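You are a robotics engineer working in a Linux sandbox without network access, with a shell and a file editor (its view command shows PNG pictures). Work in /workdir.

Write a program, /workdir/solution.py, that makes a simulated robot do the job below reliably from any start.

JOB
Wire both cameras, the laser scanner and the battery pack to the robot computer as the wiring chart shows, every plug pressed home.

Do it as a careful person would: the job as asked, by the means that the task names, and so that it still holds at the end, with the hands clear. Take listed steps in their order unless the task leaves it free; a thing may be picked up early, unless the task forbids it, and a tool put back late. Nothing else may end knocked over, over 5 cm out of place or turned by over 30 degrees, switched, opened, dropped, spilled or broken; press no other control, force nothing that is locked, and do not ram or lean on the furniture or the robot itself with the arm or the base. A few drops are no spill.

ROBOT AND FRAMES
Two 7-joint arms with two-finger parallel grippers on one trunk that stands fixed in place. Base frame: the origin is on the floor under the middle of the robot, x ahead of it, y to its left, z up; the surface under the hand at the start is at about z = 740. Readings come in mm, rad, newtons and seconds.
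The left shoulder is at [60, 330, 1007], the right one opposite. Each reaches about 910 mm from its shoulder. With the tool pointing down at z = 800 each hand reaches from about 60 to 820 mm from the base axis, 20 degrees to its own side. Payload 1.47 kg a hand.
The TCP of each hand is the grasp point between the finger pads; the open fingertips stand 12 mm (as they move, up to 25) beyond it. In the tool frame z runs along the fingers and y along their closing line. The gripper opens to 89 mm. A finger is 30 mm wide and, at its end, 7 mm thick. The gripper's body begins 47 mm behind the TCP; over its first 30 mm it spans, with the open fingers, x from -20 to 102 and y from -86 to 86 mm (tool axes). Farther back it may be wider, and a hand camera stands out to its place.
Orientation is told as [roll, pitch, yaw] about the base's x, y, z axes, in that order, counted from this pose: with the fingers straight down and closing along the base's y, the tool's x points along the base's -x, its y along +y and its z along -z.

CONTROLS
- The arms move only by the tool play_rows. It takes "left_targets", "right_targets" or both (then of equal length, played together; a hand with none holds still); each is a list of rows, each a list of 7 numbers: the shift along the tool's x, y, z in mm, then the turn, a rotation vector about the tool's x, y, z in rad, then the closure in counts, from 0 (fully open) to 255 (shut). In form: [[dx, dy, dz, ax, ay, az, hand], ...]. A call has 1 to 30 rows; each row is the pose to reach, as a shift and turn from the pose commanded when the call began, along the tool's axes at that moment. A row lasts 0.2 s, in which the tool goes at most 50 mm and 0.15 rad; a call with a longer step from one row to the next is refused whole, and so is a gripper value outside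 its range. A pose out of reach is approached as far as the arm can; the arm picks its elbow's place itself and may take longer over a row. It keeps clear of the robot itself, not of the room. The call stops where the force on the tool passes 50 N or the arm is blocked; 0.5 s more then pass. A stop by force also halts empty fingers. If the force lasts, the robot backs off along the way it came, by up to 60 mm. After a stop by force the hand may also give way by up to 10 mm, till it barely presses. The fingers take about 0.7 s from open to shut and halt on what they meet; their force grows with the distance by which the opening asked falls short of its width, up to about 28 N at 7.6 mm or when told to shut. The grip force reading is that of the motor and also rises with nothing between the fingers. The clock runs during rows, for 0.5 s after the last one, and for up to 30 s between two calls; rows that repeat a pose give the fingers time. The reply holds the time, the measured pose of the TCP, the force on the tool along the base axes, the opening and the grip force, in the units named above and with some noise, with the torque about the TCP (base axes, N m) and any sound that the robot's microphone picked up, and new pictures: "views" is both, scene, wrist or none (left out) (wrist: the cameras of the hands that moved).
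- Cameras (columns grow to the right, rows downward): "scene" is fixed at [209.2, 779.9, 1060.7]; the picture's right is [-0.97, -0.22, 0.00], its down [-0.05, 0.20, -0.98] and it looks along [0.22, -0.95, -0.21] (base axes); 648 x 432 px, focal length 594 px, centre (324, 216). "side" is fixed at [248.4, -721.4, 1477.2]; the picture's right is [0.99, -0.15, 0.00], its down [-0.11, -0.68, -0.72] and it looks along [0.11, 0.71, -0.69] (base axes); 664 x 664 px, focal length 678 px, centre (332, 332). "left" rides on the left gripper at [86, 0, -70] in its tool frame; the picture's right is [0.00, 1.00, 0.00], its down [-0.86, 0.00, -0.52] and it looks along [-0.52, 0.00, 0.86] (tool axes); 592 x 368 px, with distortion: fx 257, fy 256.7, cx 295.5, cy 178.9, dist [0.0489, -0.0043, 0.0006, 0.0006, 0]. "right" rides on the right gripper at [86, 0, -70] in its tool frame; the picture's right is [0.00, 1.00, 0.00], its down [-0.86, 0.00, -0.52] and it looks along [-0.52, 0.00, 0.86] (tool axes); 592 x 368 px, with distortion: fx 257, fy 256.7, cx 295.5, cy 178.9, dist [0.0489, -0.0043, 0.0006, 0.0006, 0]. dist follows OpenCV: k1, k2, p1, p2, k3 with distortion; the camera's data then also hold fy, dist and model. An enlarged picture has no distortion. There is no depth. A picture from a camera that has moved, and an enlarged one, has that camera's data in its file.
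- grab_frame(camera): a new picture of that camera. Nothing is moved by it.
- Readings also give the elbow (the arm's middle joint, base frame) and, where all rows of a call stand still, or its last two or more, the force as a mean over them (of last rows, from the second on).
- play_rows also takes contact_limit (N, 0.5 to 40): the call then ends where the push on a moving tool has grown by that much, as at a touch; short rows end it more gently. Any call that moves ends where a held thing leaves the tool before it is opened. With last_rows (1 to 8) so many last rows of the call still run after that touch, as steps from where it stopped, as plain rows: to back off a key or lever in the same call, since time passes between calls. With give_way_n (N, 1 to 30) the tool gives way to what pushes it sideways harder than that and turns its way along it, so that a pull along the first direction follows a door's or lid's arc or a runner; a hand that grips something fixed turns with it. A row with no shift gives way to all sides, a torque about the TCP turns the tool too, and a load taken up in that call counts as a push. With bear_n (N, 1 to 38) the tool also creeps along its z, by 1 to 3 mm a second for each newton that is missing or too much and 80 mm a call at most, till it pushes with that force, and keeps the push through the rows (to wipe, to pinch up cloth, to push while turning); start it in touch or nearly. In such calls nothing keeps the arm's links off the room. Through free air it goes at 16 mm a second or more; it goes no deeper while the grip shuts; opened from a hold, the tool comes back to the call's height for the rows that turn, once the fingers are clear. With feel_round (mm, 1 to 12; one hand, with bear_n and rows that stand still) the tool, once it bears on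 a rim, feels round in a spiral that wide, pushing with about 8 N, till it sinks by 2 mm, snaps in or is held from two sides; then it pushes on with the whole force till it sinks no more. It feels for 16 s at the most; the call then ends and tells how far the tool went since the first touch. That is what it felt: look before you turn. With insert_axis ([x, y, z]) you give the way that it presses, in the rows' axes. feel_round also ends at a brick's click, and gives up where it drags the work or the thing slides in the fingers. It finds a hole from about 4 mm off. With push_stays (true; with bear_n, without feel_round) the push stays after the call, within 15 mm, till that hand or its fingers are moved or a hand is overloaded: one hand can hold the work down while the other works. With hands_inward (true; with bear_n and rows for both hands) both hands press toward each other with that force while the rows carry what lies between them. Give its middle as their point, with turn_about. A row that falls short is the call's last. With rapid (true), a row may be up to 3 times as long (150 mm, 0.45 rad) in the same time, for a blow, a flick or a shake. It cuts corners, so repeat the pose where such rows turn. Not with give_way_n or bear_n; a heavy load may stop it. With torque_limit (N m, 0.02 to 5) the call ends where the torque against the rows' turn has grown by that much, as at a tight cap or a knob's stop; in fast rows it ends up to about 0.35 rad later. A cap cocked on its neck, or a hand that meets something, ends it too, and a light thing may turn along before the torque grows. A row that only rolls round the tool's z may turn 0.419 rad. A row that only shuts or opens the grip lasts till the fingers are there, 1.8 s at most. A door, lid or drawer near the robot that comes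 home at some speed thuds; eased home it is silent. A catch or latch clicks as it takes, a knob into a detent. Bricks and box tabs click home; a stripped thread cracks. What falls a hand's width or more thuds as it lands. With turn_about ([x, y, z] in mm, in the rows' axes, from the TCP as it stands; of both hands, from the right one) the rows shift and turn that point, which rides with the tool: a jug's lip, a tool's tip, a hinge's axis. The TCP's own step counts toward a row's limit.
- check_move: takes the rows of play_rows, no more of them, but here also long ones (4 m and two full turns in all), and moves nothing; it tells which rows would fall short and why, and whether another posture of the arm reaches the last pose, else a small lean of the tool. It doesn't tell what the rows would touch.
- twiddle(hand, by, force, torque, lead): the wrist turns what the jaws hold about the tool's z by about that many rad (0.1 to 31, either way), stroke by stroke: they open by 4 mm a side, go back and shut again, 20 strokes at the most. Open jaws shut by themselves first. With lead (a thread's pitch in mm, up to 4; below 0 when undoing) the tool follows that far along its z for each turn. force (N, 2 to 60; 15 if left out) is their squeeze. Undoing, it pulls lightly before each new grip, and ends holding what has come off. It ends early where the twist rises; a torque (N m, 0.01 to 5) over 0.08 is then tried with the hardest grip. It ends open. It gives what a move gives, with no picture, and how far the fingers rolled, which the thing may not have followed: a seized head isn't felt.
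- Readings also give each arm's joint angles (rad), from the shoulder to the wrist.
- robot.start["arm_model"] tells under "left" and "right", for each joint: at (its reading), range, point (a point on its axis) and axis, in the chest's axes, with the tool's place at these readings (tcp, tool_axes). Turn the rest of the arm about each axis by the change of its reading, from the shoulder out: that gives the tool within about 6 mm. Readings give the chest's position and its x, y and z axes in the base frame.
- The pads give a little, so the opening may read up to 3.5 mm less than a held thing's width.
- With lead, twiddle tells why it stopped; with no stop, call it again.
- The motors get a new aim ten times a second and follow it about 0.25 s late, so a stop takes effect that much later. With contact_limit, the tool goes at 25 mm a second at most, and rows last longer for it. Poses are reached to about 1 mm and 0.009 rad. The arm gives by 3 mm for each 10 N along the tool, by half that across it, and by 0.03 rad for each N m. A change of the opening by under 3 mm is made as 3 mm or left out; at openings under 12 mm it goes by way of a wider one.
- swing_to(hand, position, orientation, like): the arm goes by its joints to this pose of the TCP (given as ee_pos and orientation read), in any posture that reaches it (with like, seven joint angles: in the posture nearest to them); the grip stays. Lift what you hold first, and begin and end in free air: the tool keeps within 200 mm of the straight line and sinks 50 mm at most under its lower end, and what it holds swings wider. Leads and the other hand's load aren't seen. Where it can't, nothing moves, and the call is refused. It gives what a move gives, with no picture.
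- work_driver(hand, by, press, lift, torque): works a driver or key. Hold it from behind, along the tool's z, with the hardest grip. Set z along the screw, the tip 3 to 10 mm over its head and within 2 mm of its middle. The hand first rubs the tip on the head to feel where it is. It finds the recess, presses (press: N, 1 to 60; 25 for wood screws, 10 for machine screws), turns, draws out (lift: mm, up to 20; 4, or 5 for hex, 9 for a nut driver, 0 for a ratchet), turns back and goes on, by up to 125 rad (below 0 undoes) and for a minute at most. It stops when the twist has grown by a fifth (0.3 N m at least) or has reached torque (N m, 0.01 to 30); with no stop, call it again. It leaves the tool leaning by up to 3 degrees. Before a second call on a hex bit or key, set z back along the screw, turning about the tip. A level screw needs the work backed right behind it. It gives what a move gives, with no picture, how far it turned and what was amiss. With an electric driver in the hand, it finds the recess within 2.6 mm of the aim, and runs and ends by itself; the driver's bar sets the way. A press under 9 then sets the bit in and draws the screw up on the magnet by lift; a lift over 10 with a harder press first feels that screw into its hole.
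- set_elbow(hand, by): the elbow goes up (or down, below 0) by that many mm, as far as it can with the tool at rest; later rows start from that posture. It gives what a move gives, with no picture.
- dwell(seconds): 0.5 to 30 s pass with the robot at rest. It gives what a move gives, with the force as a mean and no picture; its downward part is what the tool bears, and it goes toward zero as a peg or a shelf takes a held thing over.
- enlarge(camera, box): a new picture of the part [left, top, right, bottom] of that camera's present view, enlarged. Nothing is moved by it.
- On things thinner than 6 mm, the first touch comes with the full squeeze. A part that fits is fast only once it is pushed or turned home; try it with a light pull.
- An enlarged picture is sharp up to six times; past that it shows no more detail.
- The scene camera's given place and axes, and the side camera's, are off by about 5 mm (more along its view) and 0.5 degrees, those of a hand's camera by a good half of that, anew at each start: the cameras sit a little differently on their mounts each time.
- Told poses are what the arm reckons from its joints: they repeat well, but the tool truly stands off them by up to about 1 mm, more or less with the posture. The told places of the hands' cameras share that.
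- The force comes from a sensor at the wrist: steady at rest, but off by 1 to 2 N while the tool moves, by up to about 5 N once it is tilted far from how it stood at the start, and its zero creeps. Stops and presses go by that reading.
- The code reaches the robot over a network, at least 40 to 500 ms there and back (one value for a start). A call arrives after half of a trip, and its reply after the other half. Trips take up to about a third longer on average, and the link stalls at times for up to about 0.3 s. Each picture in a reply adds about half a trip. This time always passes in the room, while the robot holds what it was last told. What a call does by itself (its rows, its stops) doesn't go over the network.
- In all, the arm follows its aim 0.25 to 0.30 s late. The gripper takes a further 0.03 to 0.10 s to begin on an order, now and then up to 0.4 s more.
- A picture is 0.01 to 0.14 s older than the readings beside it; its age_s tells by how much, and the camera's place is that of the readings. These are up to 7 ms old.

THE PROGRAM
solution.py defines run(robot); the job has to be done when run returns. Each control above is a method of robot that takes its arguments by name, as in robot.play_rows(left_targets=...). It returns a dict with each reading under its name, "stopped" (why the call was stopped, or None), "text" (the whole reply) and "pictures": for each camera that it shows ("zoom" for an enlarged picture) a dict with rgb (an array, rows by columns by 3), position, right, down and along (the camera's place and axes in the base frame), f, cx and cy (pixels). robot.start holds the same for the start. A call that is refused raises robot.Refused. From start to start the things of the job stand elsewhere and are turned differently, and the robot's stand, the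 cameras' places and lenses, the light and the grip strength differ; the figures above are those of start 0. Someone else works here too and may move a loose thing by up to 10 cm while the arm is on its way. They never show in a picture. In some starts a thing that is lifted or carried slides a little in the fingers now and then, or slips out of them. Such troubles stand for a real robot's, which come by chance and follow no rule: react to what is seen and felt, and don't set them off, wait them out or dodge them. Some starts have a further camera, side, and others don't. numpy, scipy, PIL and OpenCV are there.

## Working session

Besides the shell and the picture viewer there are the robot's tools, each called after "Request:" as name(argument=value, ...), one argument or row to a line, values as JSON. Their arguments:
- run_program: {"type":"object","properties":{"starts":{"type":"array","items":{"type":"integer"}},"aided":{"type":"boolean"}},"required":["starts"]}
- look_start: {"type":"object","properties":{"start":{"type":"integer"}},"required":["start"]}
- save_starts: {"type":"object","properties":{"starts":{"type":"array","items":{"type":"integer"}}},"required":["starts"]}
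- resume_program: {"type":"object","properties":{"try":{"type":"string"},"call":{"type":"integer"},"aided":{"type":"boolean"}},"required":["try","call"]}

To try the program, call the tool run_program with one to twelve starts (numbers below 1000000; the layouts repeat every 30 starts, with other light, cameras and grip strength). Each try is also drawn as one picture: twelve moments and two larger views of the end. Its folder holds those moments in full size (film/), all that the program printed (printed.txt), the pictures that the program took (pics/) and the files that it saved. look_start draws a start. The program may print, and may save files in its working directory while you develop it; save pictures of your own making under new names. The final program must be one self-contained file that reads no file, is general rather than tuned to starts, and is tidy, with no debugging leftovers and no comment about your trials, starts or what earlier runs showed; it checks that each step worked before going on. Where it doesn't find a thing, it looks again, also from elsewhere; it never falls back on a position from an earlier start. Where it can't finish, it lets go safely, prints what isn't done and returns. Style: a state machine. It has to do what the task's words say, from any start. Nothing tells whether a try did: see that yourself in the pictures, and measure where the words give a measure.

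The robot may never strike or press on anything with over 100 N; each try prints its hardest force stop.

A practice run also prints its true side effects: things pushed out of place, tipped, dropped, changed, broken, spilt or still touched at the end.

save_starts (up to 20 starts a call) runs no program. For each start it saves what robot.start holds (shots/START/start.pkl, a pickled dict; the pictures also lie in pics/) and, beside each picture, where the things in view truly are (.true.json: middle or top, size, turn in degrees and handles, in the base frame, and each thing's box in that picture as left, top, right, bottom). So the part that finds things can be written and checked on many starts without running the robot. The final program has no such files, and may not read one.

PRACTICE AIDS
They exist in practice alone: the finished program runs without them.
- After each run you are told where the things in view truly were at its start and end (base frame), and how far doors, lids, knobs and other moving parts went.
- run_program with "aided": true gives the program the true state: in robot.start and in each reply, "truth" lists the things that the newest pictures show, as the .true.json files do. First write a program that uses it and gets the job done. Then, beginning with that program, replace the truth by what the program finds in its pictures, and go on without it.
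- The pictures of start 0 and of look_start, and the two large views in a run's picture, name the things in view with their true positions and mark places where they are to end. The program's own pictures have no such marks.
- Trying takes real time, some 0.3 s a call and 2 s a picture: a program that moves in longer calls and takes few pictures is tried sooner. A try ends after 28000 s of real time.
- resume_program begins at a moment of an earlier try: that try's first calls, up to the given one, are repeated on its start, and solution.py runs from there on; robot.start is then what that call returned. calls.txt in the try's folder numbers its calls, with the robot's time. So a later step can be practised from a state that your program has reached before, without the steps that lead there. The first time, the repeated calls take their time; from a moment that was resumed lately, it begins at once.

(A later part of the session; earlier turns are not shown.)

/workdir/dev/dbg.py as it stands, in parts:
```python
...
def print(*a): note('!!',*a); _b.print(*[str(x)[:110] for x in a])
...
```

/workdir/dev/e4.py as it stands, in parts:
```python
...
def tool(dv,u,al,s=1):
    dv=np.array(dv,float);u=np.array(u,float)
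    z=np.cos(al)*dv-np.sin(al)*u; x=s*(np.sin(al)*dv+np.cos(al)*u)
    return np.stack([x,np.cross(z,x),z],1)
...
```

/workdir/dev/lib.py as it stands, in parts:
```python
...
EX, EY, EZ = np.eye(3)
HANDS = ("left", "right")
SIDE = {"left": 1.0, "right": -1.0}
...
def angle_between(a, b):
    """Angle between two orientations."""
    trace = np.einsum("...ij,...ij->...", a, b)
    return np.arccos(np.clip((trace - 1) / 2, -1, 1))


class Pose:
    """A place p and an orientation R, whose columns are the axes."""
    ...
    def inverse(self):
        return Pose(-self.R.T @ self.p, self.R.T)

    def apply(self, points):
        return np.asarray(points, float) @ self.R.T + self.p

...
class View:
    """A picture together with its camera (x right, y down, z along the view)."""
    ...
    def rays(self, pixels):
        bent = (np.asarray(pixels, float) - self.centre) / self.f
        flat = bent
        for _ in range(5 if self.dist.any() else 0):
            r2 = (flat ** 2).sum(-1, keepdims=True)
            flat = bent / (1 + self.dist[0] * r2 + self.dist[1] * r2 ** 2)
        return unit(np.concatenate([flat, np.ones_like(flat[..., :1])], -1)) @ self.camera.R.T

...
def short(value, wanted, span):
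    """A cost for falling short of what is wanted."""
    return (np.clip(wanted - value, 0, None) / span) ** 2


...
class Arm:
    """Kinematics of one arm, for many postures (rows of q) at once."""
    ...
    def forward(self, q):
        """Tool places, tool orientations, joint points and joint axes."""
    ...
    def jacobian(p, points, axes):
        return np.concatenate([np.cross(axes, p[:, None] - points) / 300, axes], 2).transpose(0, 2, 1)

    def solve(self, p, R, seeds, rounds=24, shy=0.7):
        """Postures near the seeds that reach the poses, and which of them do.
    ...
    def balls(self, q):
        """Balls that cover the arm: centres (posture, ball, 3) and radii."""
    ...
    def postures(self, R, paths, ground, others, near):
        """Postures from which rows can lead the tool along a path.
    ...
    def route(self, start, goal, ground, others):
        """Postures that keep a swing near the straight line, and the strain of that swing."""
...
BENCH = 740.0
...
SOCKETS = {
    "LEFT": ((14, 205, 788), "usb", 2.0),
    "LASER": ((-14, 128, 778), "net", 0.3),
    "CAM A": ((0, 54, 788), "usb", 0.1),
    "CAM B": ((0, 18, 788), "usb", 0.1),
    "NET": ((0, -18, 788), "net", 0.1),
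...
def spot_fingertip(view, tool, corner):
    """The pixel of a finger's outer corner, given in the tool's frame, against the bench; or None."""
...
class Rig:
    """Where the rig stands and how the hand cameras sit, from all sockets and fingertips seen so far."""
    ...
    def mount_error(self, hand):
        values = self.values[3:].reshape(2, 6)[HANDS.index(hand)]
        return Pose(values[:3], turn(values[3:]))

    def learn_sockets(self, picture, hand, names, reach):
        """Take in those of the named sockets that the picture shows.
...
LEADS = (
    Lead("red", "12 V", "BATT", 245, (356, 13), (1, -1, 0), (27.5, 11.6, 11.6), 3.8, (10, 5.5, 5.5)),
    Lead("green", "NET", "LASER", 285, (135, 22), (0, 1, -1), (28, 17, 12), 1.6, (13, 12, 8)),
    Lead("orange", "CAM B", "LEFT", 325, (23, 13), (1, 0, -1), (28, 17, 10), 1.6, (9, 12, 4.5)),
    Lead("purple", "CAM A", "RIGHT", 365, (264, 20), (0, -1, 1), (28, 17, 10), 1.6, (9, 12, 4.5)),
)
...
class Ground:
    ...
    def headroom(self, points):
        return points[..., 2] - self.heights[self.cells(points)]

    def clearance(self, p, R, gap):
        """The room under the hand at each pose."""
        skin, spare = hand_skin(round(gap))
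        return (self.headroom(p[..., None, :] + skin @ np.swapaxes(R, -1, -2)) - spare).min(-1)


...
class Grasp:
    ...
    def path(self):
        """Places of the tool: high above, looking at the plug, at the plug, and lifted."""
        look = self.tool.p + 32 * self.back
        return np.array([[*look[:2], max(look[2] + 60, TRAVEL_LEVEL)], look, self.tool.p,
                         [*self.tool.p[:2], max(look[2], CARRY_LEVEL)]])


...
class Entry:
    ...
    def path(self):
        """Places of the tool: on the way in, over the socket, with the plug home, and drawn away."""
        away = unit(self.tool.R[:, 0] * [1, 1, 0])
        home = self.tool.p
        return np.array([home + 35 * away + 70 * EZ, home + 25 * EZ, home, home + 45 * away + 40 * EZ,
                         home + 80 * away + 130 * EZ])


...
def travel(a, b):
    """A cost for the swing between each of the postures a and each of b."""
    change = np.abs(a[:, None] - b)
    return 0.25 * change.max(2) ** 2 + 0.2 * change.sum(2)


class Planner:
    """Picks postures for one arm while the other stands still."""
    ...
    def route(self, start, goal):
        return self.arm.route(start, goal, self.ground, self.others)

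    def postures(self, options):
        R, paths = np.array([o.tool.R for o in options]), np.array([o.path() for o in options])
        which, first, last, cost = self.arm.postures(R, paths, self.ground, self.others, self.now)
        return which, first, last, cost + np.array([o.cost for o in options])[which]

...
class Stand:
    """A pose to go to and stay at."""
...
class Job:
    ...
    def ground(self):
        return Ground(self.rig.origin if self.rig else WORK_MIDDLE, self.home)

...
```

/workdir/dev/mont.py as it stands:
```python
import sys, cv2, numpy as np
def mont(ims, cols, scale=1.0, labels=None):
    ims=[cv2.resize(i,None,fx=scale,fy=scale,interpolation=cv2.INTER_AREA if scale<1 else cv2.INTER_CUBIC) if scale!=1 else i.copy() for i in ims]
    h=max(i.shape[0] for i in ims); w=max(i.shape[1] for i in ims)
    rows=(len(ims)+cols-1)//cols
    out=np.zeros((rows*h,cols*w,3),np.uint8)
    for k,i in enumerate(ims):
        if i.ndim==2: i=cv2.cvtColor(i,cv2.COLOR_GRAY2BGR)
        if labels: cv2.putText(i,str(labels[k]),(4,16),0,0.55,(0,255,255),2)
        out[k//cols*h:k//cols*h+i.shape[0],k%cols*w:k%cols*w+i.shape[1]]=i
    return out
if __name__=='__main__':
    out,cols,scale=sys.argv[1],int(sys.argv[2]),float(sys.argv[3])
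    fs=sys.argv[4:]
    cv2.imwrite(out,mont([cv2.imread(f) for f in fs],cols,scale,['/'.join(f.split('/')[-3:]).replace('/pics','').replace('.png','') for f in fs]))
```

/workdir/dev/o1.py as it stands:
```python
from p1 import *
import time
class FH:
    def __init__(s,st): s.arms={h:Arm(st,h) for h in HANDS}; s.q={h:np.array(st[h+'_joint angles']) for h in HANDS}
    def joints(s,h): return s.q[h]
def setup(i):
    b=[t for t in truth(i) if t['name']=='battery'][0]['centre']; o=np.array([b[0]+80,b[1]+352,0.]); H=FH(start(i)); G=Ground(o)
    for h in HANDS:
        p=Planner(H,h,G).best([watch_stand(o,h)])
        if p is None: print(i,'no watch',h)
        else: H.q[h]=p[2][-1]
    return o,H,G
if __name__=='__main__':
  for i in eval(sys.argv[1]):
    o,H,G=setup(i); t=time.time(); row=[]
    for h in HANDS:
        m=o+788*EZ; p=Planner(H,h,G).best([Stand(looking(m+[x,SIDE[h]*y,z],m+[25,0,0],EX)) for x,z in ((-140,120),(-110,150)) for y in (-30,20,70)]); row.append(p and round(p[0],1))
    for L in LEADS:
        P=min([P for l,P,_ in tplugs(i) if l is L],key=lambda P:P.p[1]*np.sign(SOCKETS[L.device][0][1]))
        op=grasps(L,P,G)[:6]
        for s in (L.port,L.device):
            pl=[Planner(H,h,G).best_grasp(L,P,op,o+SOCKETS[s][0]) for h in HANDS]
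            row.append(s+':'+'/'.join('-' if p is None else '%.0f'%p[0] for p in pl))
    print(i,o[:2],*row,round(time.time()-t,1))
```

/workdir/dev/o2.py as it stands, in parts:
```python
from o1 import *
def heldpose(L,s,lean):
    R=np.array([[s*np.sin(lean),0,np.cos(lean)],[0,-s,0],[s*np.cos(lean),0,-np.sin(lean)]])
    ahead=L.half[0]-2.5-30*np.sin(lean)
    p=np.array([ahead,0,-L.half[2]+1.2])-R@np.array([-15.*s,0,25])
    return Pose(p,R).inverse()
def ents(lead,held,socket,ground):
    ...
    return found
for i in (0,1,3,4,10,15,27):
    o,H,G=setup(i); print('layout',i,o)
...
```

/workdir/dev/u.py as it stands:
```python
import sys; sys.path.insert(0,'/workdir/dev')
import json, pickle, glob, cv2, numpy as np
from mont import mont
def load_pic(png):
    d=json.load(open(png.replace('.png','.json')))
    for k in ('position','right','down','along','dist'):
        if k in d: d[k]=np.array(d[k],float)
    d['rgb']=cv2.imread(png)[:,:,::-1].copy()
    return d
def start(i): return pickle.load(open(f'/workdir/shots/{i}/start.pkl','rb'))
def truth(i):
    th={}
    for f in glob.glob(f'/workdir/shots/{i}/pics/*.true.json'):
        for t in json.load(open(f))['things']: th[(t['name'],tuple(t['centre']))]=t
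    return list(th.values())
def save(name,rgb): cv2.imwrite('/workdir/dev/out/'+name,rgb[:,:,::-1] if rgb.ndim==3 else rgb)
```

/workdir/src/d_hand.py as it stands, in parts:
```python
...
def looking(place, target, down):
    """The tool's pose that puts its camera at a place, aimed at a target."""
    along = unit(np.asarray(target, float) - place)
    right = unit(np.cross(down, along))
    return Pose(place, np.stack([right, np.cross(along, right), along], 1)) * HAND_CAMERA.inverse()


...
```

```bash
cd /workdir/dev && cat > f1.py <<'E'
from u import *
exec(open('lib.py').read())
np.set_printoptions(precision=2,suppress=True,linewidth=200)
res=[];ims=[]
for f in sorted(glob.glob('../runs/010_start*/cal.pkl')):
    D=pickle.load(open(f,'rb')); R=Rig(D['origin'])
    for p in D['pics']:
        if p['kind']!='fing': R.learn_sockets(p,p['hand'],SOCKETS,15 if p['kind']=='watch' else 9)
    i=int(f.split('start')[1].split('/')[0]); b=[t for t in truth(i) if t['name']=='battery'][0]['centre']
    for p in D['pics']:
        if p['kind']=='fing':
            v=View(p,R.mount_error(p['hand'])); T=Pose(p['tp'],p['tR']); g=88.8-0.349*p['count']; row=[]
            im=p['rgb'][:,:,::-1].copy()
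            for s in (1,-1):
                px=spot_fingertip(v,T,np.array([15,s*(g/2+7),25.]))
                if px is None: row+= [np.nan]*2; continue
                cv2.circle(im,tuple(np.int32(px+.5)),3,(0,0,255),1)
                c=T.inverse().apply(v.camera.p); d=v.rays(px)@T.R; q=c+d*(15-c[0])/d[0]; row+=[q[1],q[2]]
            ims.append(im); r=[(row[0]+row[2])/2,(row[0]-row[2]-g)/2,(row[1]+row[3])/2,row[1]-row[3],p['gap']-g]; res.append(r)
            print(i,p['hand'],np.array(r),R.mount_error(p['hand']).p,R.origin-[b[0]+80,b[1]+352,0])
print(np.nanmean(res,0),np.nanstd(res,0)); cv2.imwrite('out/a.jpg',mont(ims,4,0.6))
E
python f1.py
```

```text
0 left [ 0.66  7.44 23.68  0.19  0.3 ] [2.41 1.09 1.1 ] [ 0.08 -0.49 -0.1 ]
0 right [nan nan nan nan 0.3] [ 0.87  0.71 -2.08] [ 0.08 -0.49 -0.1 ]
10 left [-0.87  6.88 20.09  0.14 -0.1 ] [ 2.78  1.91 -5.57] [-1.49  1.16  0.26]
10 right [-2.02  6.79 21.25 -0.41 -0.4 ] [0.44 0.99 2.17] [-1.49  1.16  0.26]
12 left [-0.09  6.8  21.6   0.69 -0.5 ] [-1.05  1.29 -0.82] [-0.63 -0.19 -0.26]
12 right [ 0.34  6.97 22.51 -0.1  -0.1 ] [-2.79  1.07  1.57] [-0.63 -0.19 -0.26]
13 left [-0.07  6.27 21.1   0.36 -0.2 ] [-1.34  0.73 -3.33] [-0.49 -1.12  0.23]
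13 right [ 0.72  6.86 21.23 -0.09 -0.5 ] [ 2.9  -0.1  -0.98] [-0.49 -1.12  0.23]
2 left [-1.81  7.12 22.24 -0.   -0.1 ] [ 0.48  1.97 -3.42] [0.25 1.33 0.16]
2 right [-1.14  7.28 24.87 -0.15 -0.6 ] [-0.53 -0.08  3.12] [0.25 1.33 0.16]
4 left [-2.8   7.03 20.2  -0.19  0.3 ] [-1.8  -1.04 -2.12] [ 0.45  1.24 -0.33]
4 right [-1.3   7.52 25.98 -0.04 -0.2 ] [-0.93  2.9   4.35] [ 0.45  1.24 -0.33]
5 left [-0.4   7.69 23.23 -0.41  0.6 ] [ 1.2   0.15 -0.38] [ 1.69  2.18 -0.8 ]
5 right [-1.71  6.96 25.2   0.02 -0.5 ] [ 4.23 -0.28  2.73] [ 1.69  2.18 -0.8 ]
7 left [ 0.97  7.1  24.36  0.03 -0.4 ] [-0.32 -0.62  4.05] [ 0.54 -1.16 -0.42]
7 right [ 2.07  7.26 23.76  0.16 -0.1 ] [-1.03  1.   -1.06] [ 0.54 -1.16 -0.42]
[-0.5   7.06 22.75  0.01 -0.14] [1.28 0.34 1.79 0.27 0.34]
```

View /workdir/dev/out/a.jpg

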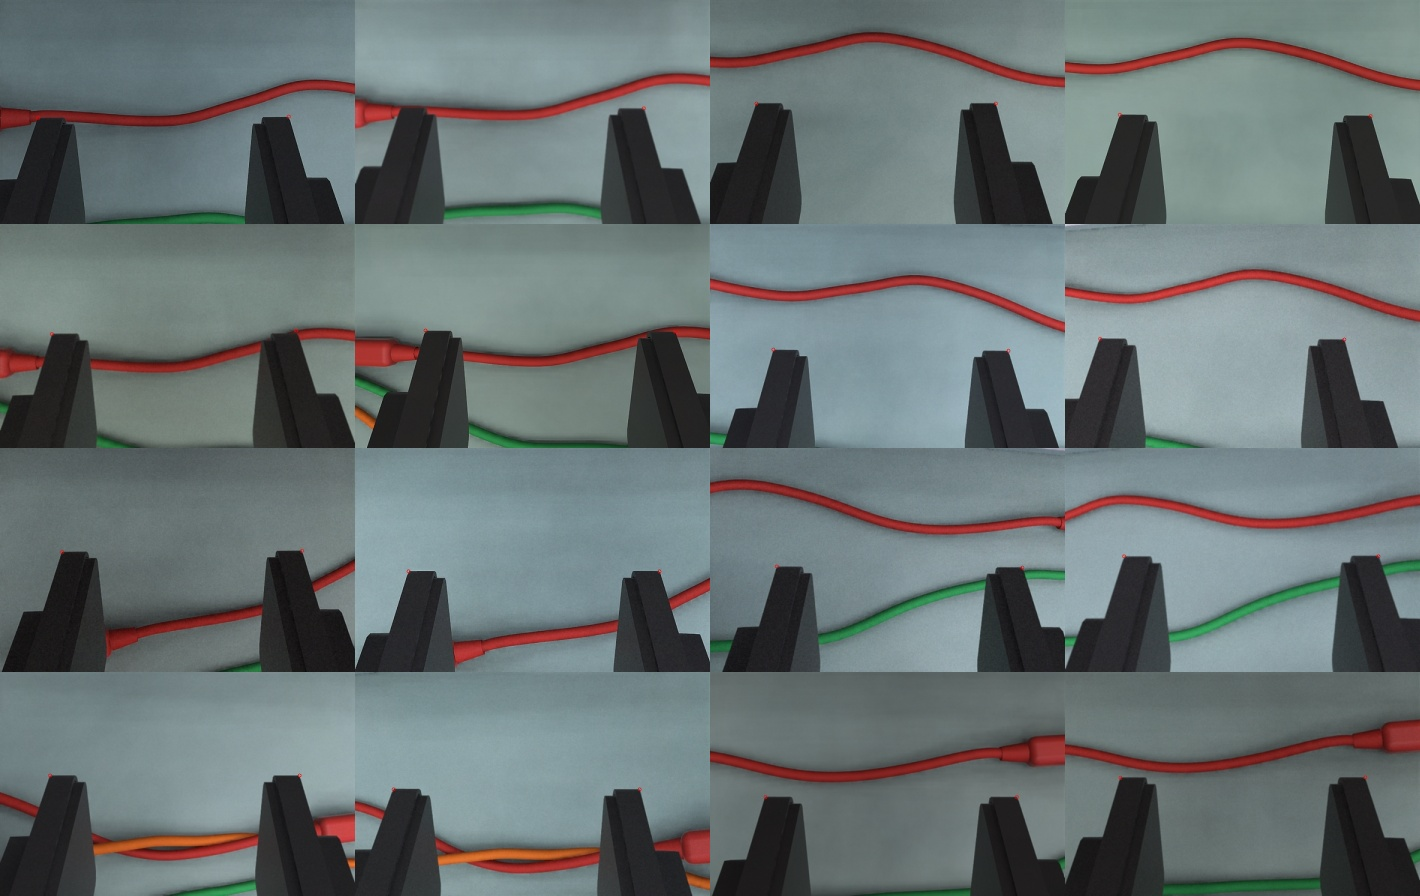

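```bash
cd /workdir/dev && cat > o3.py <<'E'
from o1 import *
def terms(self,q,ground,others):
    p,R,points,axes=self.forward(q); centres,radii=self.balls(q); T={}
    margin=np.minimum(q-self.low,self.high-q); T['lim']=short(margin,0.3,0.085).sum(1); elbow=points[:,3]
    T['ez']=short(elbow[:,2],1190,45); T['ey']=short(self.side*elbow[:,1],170,65)
    T['q4']=short(-q[:,3],-2.65,0.09)+short(q[:,3],1.0,0.22); T['q6']=short(q[:,5],-0.9,0.15)
    T['nim']=short(np.linalg.svd(self.jacobian(p,points,axes),compute_uv=False)[:,-1],0.28,0.075)
    trunk=np.linalg.norm(centres[:,6:,:2]-self.points[0,:2],axis=2)-radii[6:]-60
    trunk=np.hypot(np.maximum(trunk,0),np.clip(centres[:,6:,2]-self.points[0,2]-70,0,None)); T['trunk']=short(trunk.min(1),40,10)
    T['fore']=short(np.linalg.norm(centres[:,5:8]-centres[:,-1:],axis=2).min(1)-95,30,10)
    apart=np.linalg.norm(centres[:,:,None]-others[0],axis=3)-radii[:,None]-others[1]; T['apart']=short(apart.min((1,2)),60,17)
    u=centres[:,4:10,None]+radii[4:10,None,None]*np.array([[0,0,-1],[0.8,0,-0.6]]); T['gr']=short(ground.headroom(u).min((1,2)),30,7)
    return T
def why(P,op,n=3):
    A=P.arm; seeds=np.vstack([P.now,A.seeds]); rows=[]
    for k,o in enumerate(op):
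      for j,pl in enumerate(o.path()):
        q,ok=A.solve(np.tile(pl,(len(seeds),1)),np.tile(o.tool.R,(len(seeds),1,1)),seeds); q=q[ok]
        if not len(q): print('unreach'); continue
        T=terms(A,q,P.ground,P.others); c=sum(T.values()); i=c.argmin()
        print(k,j,len(q),q[i].round(1),{a:round(float(b[i]),1) for a,b in T.items() if b[i]>0.5},'route %.0f'%P.route(P.now,q[i])[1])
if __name__=='__main__':
  print(Arm(start(0),'left').low,Arm(start(0),'left').high)
  for i,h in ((1,'left'),(3,'right')):
    o,H,G=setup(i); P=Planner(H,h,G); print(i,H.q)
    why(P,[Stand(looking(o+[x,SIDE[h]*y,960],o+[-70,0,BENCH],-EX)) for x in (-110,-70) for y in (-30,20,70)])
  o,H,G=setup(1); L=LEADS[2]
  import importlib; src=open('o2.py').read().split('for i in (0')[0].replace('from o1 import *',''); exec(src)
  for h in HANDS: print(h); why(Planner(H,h,G),ents(L,heldpose(L,1,0.8),o+SOCKETS['LEFT'][0],G)+ents(L,heldpose(L,-1,1.15),o+SOCKETS['LEFT'][0],G))
E
python o3.py | tail -n +6
```

```text
[-3.05 -2.02 -3.05 -0.05 -3.05 -1.66 -3.05] [3.05 2.06 3.05 3.16 3.05 3.11 3.05]
1 {'left': array([ 1.06, -1.26, -1.03,  2.13, -0.29,  1.83, -2.81]), 'right': array([ 1.03, -0.86, -0.7 ,  2.47,  0.18,  1.27, -2.76])}
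0 0 36 [ 2.4  0.6 -1.3  2.4  2.8 -0.4 -1.6] {} route 8
1 0 37 [ 2.7  0.6 -1.9  2.6 -2.8 -0.2 -2.6] {} route 129
2 0 27 [-0.1 -0.5  1.   2.8  2.8  0.  -1.6] {'q4': 3.9, 'nim': 1.6} route 62
3 0 36 [ 2.2  0.7 -1.5  2.3 -2.8 -0.5 -2.7] {} route 198
4 0 36 [-0.8 -0.6  1.2  2.6 -2.1 -0.4  2.8] {'nim': 1.6} route 65
5 0 39 [ 0.4 -0.2  0.3  2.7  2.8 -0.1 -2. ] {'nim': 6.4} route 63
3 {'left': array([ 1.02, -0.96, -0.78,  2.45,  0.08,  1.36, -2.76]), 'right': array([ 1.02, -1.19, -0.99,  2.23, -0.21,  1.72, -2.81])}
0 0 36 [-1.1  0.2  2.1  2.7 -1.4  0.9  2.1] {} route 4
1 0 34 [ 2.5  0.6 -1.7  2.5 -2.8 -0.2 -2.4] {} route 85
2 0 39 [-0.3 -0.6  1.3  2.7  2.8  0.  -1.5] {'q4': 0.5, 'nim': 0.6} route 62
3 0 36 [ 0.8 -0.1  0.   2.6 -1.   0.6  1.6] {} route 3
4 0 35 [ 2.3  0.4 -1.6  2.4 -2.8 -0.3 -2.7] {} route 95
5 0 38 [-1.7  0.5  2.1  2.8 -1.7  0.4  2. ] {'q4': 4.3, 'nim': 2.0} route 9
left
0 0 40 [ 0.2 -0.4 -0.3  2.7 -2.8  0.  -0.5] {'q4': 0.7, 'nim': 3.4} route 62
0 1 21 [ 1.1 -0.4 -1.3  2.7 -2.6  0.3 -1. ] {'nim': 1.5} route 14
0 2 19 [ 1.3 -0.3 -1.5  2.7 -2.8  0.3 -0.7] {'nim': 2.8} route 18
0 3 36 [ 0.4 -0.4 -0.6  2.8 -2.8  0.1 -0.6] {'q4': 2.7, 'nim': 2.7} route 62
0 4 34 [-0.  -0.5 -0.1  2.8 -2.8 -0.1 -0.5] {'q4': 1.4, 'nim': 2.1} route 60
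1 0 32 [ 0.5 -0.6 -0.7  3.  -3.   0.6  2.7] {'lim': 13.0, 'q4': 15.6, 'trunk': 1.5} route 64
1 1 21 [ 0.9  0.9 -0.9  2.9 -0.  -1.6  0.7] {'lim': 6.4, 'q4': 9.8, 'q6': 19.3, 'trunk': 0.7} route 59
1 2 21 [-2.3 -1.   2.4  2.9  0.  -1.6  0.7] {'lim': 9.2, 'ez': 1.6, 'q4': 6.4, 'q6': 22.8, 'trunk': 0.8} route 104
unreach
1 4 12 [ 0.4 -0.8 -0.7  3.1 -2.9  0.4  2.4] {'lim': 8.1, 'q4': 21.2, 'nim': 0.7, 'trunk': 8.8} route 62
right
0 0 23 [ 1.2  1.   0.2  1.  -1.   1.1 -1.4] {'ez': 1.7, 'ey': 1.9, 'nim': 0.6, 'apart': 8.2} route 12
0 1 23 [ 1.1  1.1  0.1  0.9 -1.   1.1 -1.5] {'ez': 4.3, 'ey': 2.3, 'nim': 1.3, 'apart': 7.3} route 14
0 2 23 [ 1.1  1.1  0.1  0.9 -1.   1.  -1.4] {'ez': 5.5, 'ey': 2.5, 'nim': 1.4, 'apart': 3.2} route 25
0 3 23 [ 1.2  1.   0.2  1.1 -1.   1.1 -1.4] {'ez': 2.1, 'ey': 2.1, 'apart': 4.1} route 9
0 4 23 [ 1.2  0.9  0.2  1.1 -1.   1.2 -1.4] {'ez': 0.8, 'ey': 1.7, 'apart': 8.1} route 11
1 0 20 [ 1.2  1.   0.2  1.1 -1.5  1.2  2. ] {'ez': 2.4, 'ey': 2.4, 'apart': 4.9} route 13
1 1 20 [ 1.2  1.1  0.2  1.  -1.5  1.2  2. ] {'ez': 5.6, 'ey': 2.7} route 11
1 2 20 [ 1.2  1.2  0.2  1.  -1.5  1.2  2. ] {'ez': 7.3, 'ey': 2.9, 'nim': 0.6} route 27
1 3 20 [ 1.2  1.1  0.2  1.1 -1.5  1.2  2.1] {'ez': 3.3, 'ey': 2.6, 'apart': 5.5} route 15
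1 4 20 [ 1.2  0.9  0.2  1.2 -1.5  1.3  2. ] {'ez': 1.2, 'ey': 2.1, 'apart': 14.4} route 21
```

```bash
cd /workdir/dev && cat > o4.py <<'E'
from o3 import *
def rwhy(P,start,goal):
    A=P.arm; stops,c=P.route(start,goal); stops=np.vstack([start,stops])
    b=np.vstack([np.linspace(a,b,5)[1:] for a,b in zip(stops,stops[1:])]); T=terms(A,b,P.ground,P.others); del T['nim']
    p,R,_,_=A.forward(b); T['hand']=short(P.ground.clearance(p,R,30),25,6)
    print('   ',goal.round(1),round(c),{a:round(float(v.max()),1) for a,v in T.items() if v.max()>0.5},'turn %.1f'%angle_between(R[1:],R[:-1]).sum())
if __name__=='__main__':
  for i,h in ((1,'left'),(3,'right')):
    o,H,G=setup(i); P=Planner(H,h,G); print(i,P.now)
    op=[Stand(looking(o+[x,SIDE[h]*y,960],o+[-70,0,BENCH],-EX)) for x in (-110,-70) for y in (-30,20,70)]
    w,f,l,c=P.postures(op); c2=c+travel(P.now[None],f)[0]
    for k in np.argsort(c2)[:12]: print(w[k],c[k].round(1),c2[k].round(1),end=''); rwhy(P,P.now,f[k])
E
python o4.py | tail -n +6
```

```text
1 [ 1.06 -1.26 -1.03  2.13 -0.29  1.83 -2.81]
3 0.1 3.3    [ 2.2  0.7 -1.5  2.3 -2.8 -0.5 -2.7] 198 {'lim': 22.2, 'ez': 2.4, 'q4': 32.0, 'trunk': 11.9, 'hand': 157.9} turn 4.5
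1 0.2 3.4    [-0.5 -0.6  1.2  2.7 -2.6 -0.1 -2.8] 65 {'lim': 12.5, 'ez': 3.0, 'q4': 32.0, 'trunk': 16.0} turn 4.4
0 0.1 3.4    [ 2.4  0.8 -1.6  2.4 -2.8 -0.4 -2.5] 191 {'lim': 14.8, 'ez': 2.4, 'q4': 29.5, 'trunk': 12.2, 'hand': 151.2} turn 4.3
1 0.3 3.5    [-0.5 -0.6  1.2  2.7 -2.6 -0.1 -2.8] 65 {'lim': 12.5, 'ez': 3.1, 'q4': 32.0, 'trunk': 16.0} turn 4.4
1 0.1 3.5    [ 2.7  0.6 -1.9  2.6 -2.8 -0.2 -2.6] 129 {'lim': 13.2, 'ez': 1.3, 'q4': 15.9, 'trunk': 3.7, 'hand': 108.5} turn 3.9
3 0.3 3.6    [ 2.2  0.6 -1.5  2.3 -2.8 -0.5 -2.6] 204 {'lim': 25.2, 'ez': 2.8, 'q4': 32.0, 'trunk': 12.9, 'hand': 162.2} turn 4.6
1 0.6 3.8    [-0.5 -0.6  1.2  2.7 -2.6 -0.1 -2.8] 65 {'lim': 12.5, 'ez': 3.2, 'q4': 32.0, 'trunk': 16.0} turn 4.4
3 0.4 4.0    [ 0.8  0.2  0.4  2.4  2.1 -0.7 -1.2] 31 {'lim': 5.0, 'ez': 2.2, 'q4': 19.6, 'trunk': 4.4} turn 3.1
3 0.6 4.1    [ 1.1  0.2 -0.   2.4  2.2 -0.7 -1.3] 24 {'lim': 3.5, 'ez': 2.1, 'q4': 16.7, 'trunk': 2.1} turn 3.2
0 0.2 4.1    [ 0.9  0.2  0.4  2.6  1.8 -0.8 -0.7] 62 {'lim': 12.5, 'ez': 2.1, 'q4': 32.0, 'trunk': 16.0} turn 3.0
3 0.2 4.1    [ 0.3  0.3  0.8  2.4  2.  -0.8 -1.1] 41 {'lim': 6.9, 'ez': 2.2, 'q4': 23.1, 'trunk': 8.9} turn 3.1
0 0.1 4.2    [ 0.6  0.3  0.7  2.6  1.7 -0.9 -0.7] 62 {'lim': 12.5, 'ez': 2.2, 'q4': 32.0, 'trunk': 16.0} turn 3.0
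3 [ 1.02 -1.19 -0.99  2.23 -0.21  1.72 -2.81]
1 0.0 3.5    [ 2.5  0.6 -1.7  2.5 -2.8 -0.2 -2.4] 85 {'lim': 12.5, 'ez': 0.6, 'q4': 13.7, 'trunk': 1.1, 'hand': 71.3} turn 3.9
3 0.1 3.5    [ 1.1  0.3  0.1  2.2  2.2 -0.8 -1.3] 40 {'lim': 6.9, 'ez': 1.0, 'q4': 23.1, 'trunk': 8.1} turn 3.2
3 0.0 3.5    [ 0.8  0.3  0.3  2.2  2.1 -0.8 -1.2] 54 {'lim': 9.1, 'ez': 1.0, 'q4': 26.7, 'trunk': 15.8} turn 3.2
4 0.3 3.6    [ 2.3  0.4 -1.6  2.4 -2.8 -0.3 -2.7] 95 {'lim': 15.2, 'ez': 0.7, 'q4': 16.9, 'trunk': 1.9, 'hand': 80.7} turn 4.0
0 0.1 3.7    [ 1.2  0.3  0.1  2.4  1.9 -0.8 -0.8] 62 {'lim': 12.5, 'ez': 1.0, 'q4': 32.0, 'trunk': 16.0} turn 3.0
3 0.4 3.7    [ 2.1  0.7 -1.4  2.1 -2.8 -0.6 -2.6] 119 {'lim': 24.9, 'ez': 0.8, 'q4': 26.2, 'trunk': 4.8, 'hand': 95.8} turn 4.4
0 0.2 3.7    [ 1.3  0.3  0.   2.4  1.9 -0.8 -0.8] 28 {'lim': 4.5, 'ez': 1.0, 'q4': 18.7, 'trunk': 3.3} turn 3.1
0 0.2 3.7    [ 1.3  0.3  0.   2.4  1.9 -0.8 -0.8] 28 {'lim': 4.4, 'ez': 1.0, 'q4': 18.5, 'trunk': 3.1} turn 3.1
3 0.0 3.7    [ 0.6  0.3  0.6  2.2  2.1 -0.9 -1.2] 63 {'lim': 12.5, 'ez': 1.1, 'q4': 32.0, 'trunk': 16.0} turn 3.5
0 0.3 3.7    [ 2.4  0.9 -1.5  2.3 -2.8 -0.5 -2.4] 97 {'lim': 14.4, 'ez': 0.7, 'q4': 22.5, 'trunk': 3.4, 'hand': 77.0} turn 4.2
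3 0.4 3.7    [ 2.1  0.7 -1.4  2.1 -2.8 -0.6 -2.6] 125 {'lim': 24.9, 'ez': 0.8, 'q4': 26.8, 'trunk': 5.2, 'hand': 100.4} turn 4.5
0 0.0 3.8    [ 0.9  0.3  0.5  2.4  1.8 -0.9 -0.8] 61 {'lim': 12.5, 'ez': 1.1, 'q4': 32.0, 'trunk': 16.0} turn 3.1
```

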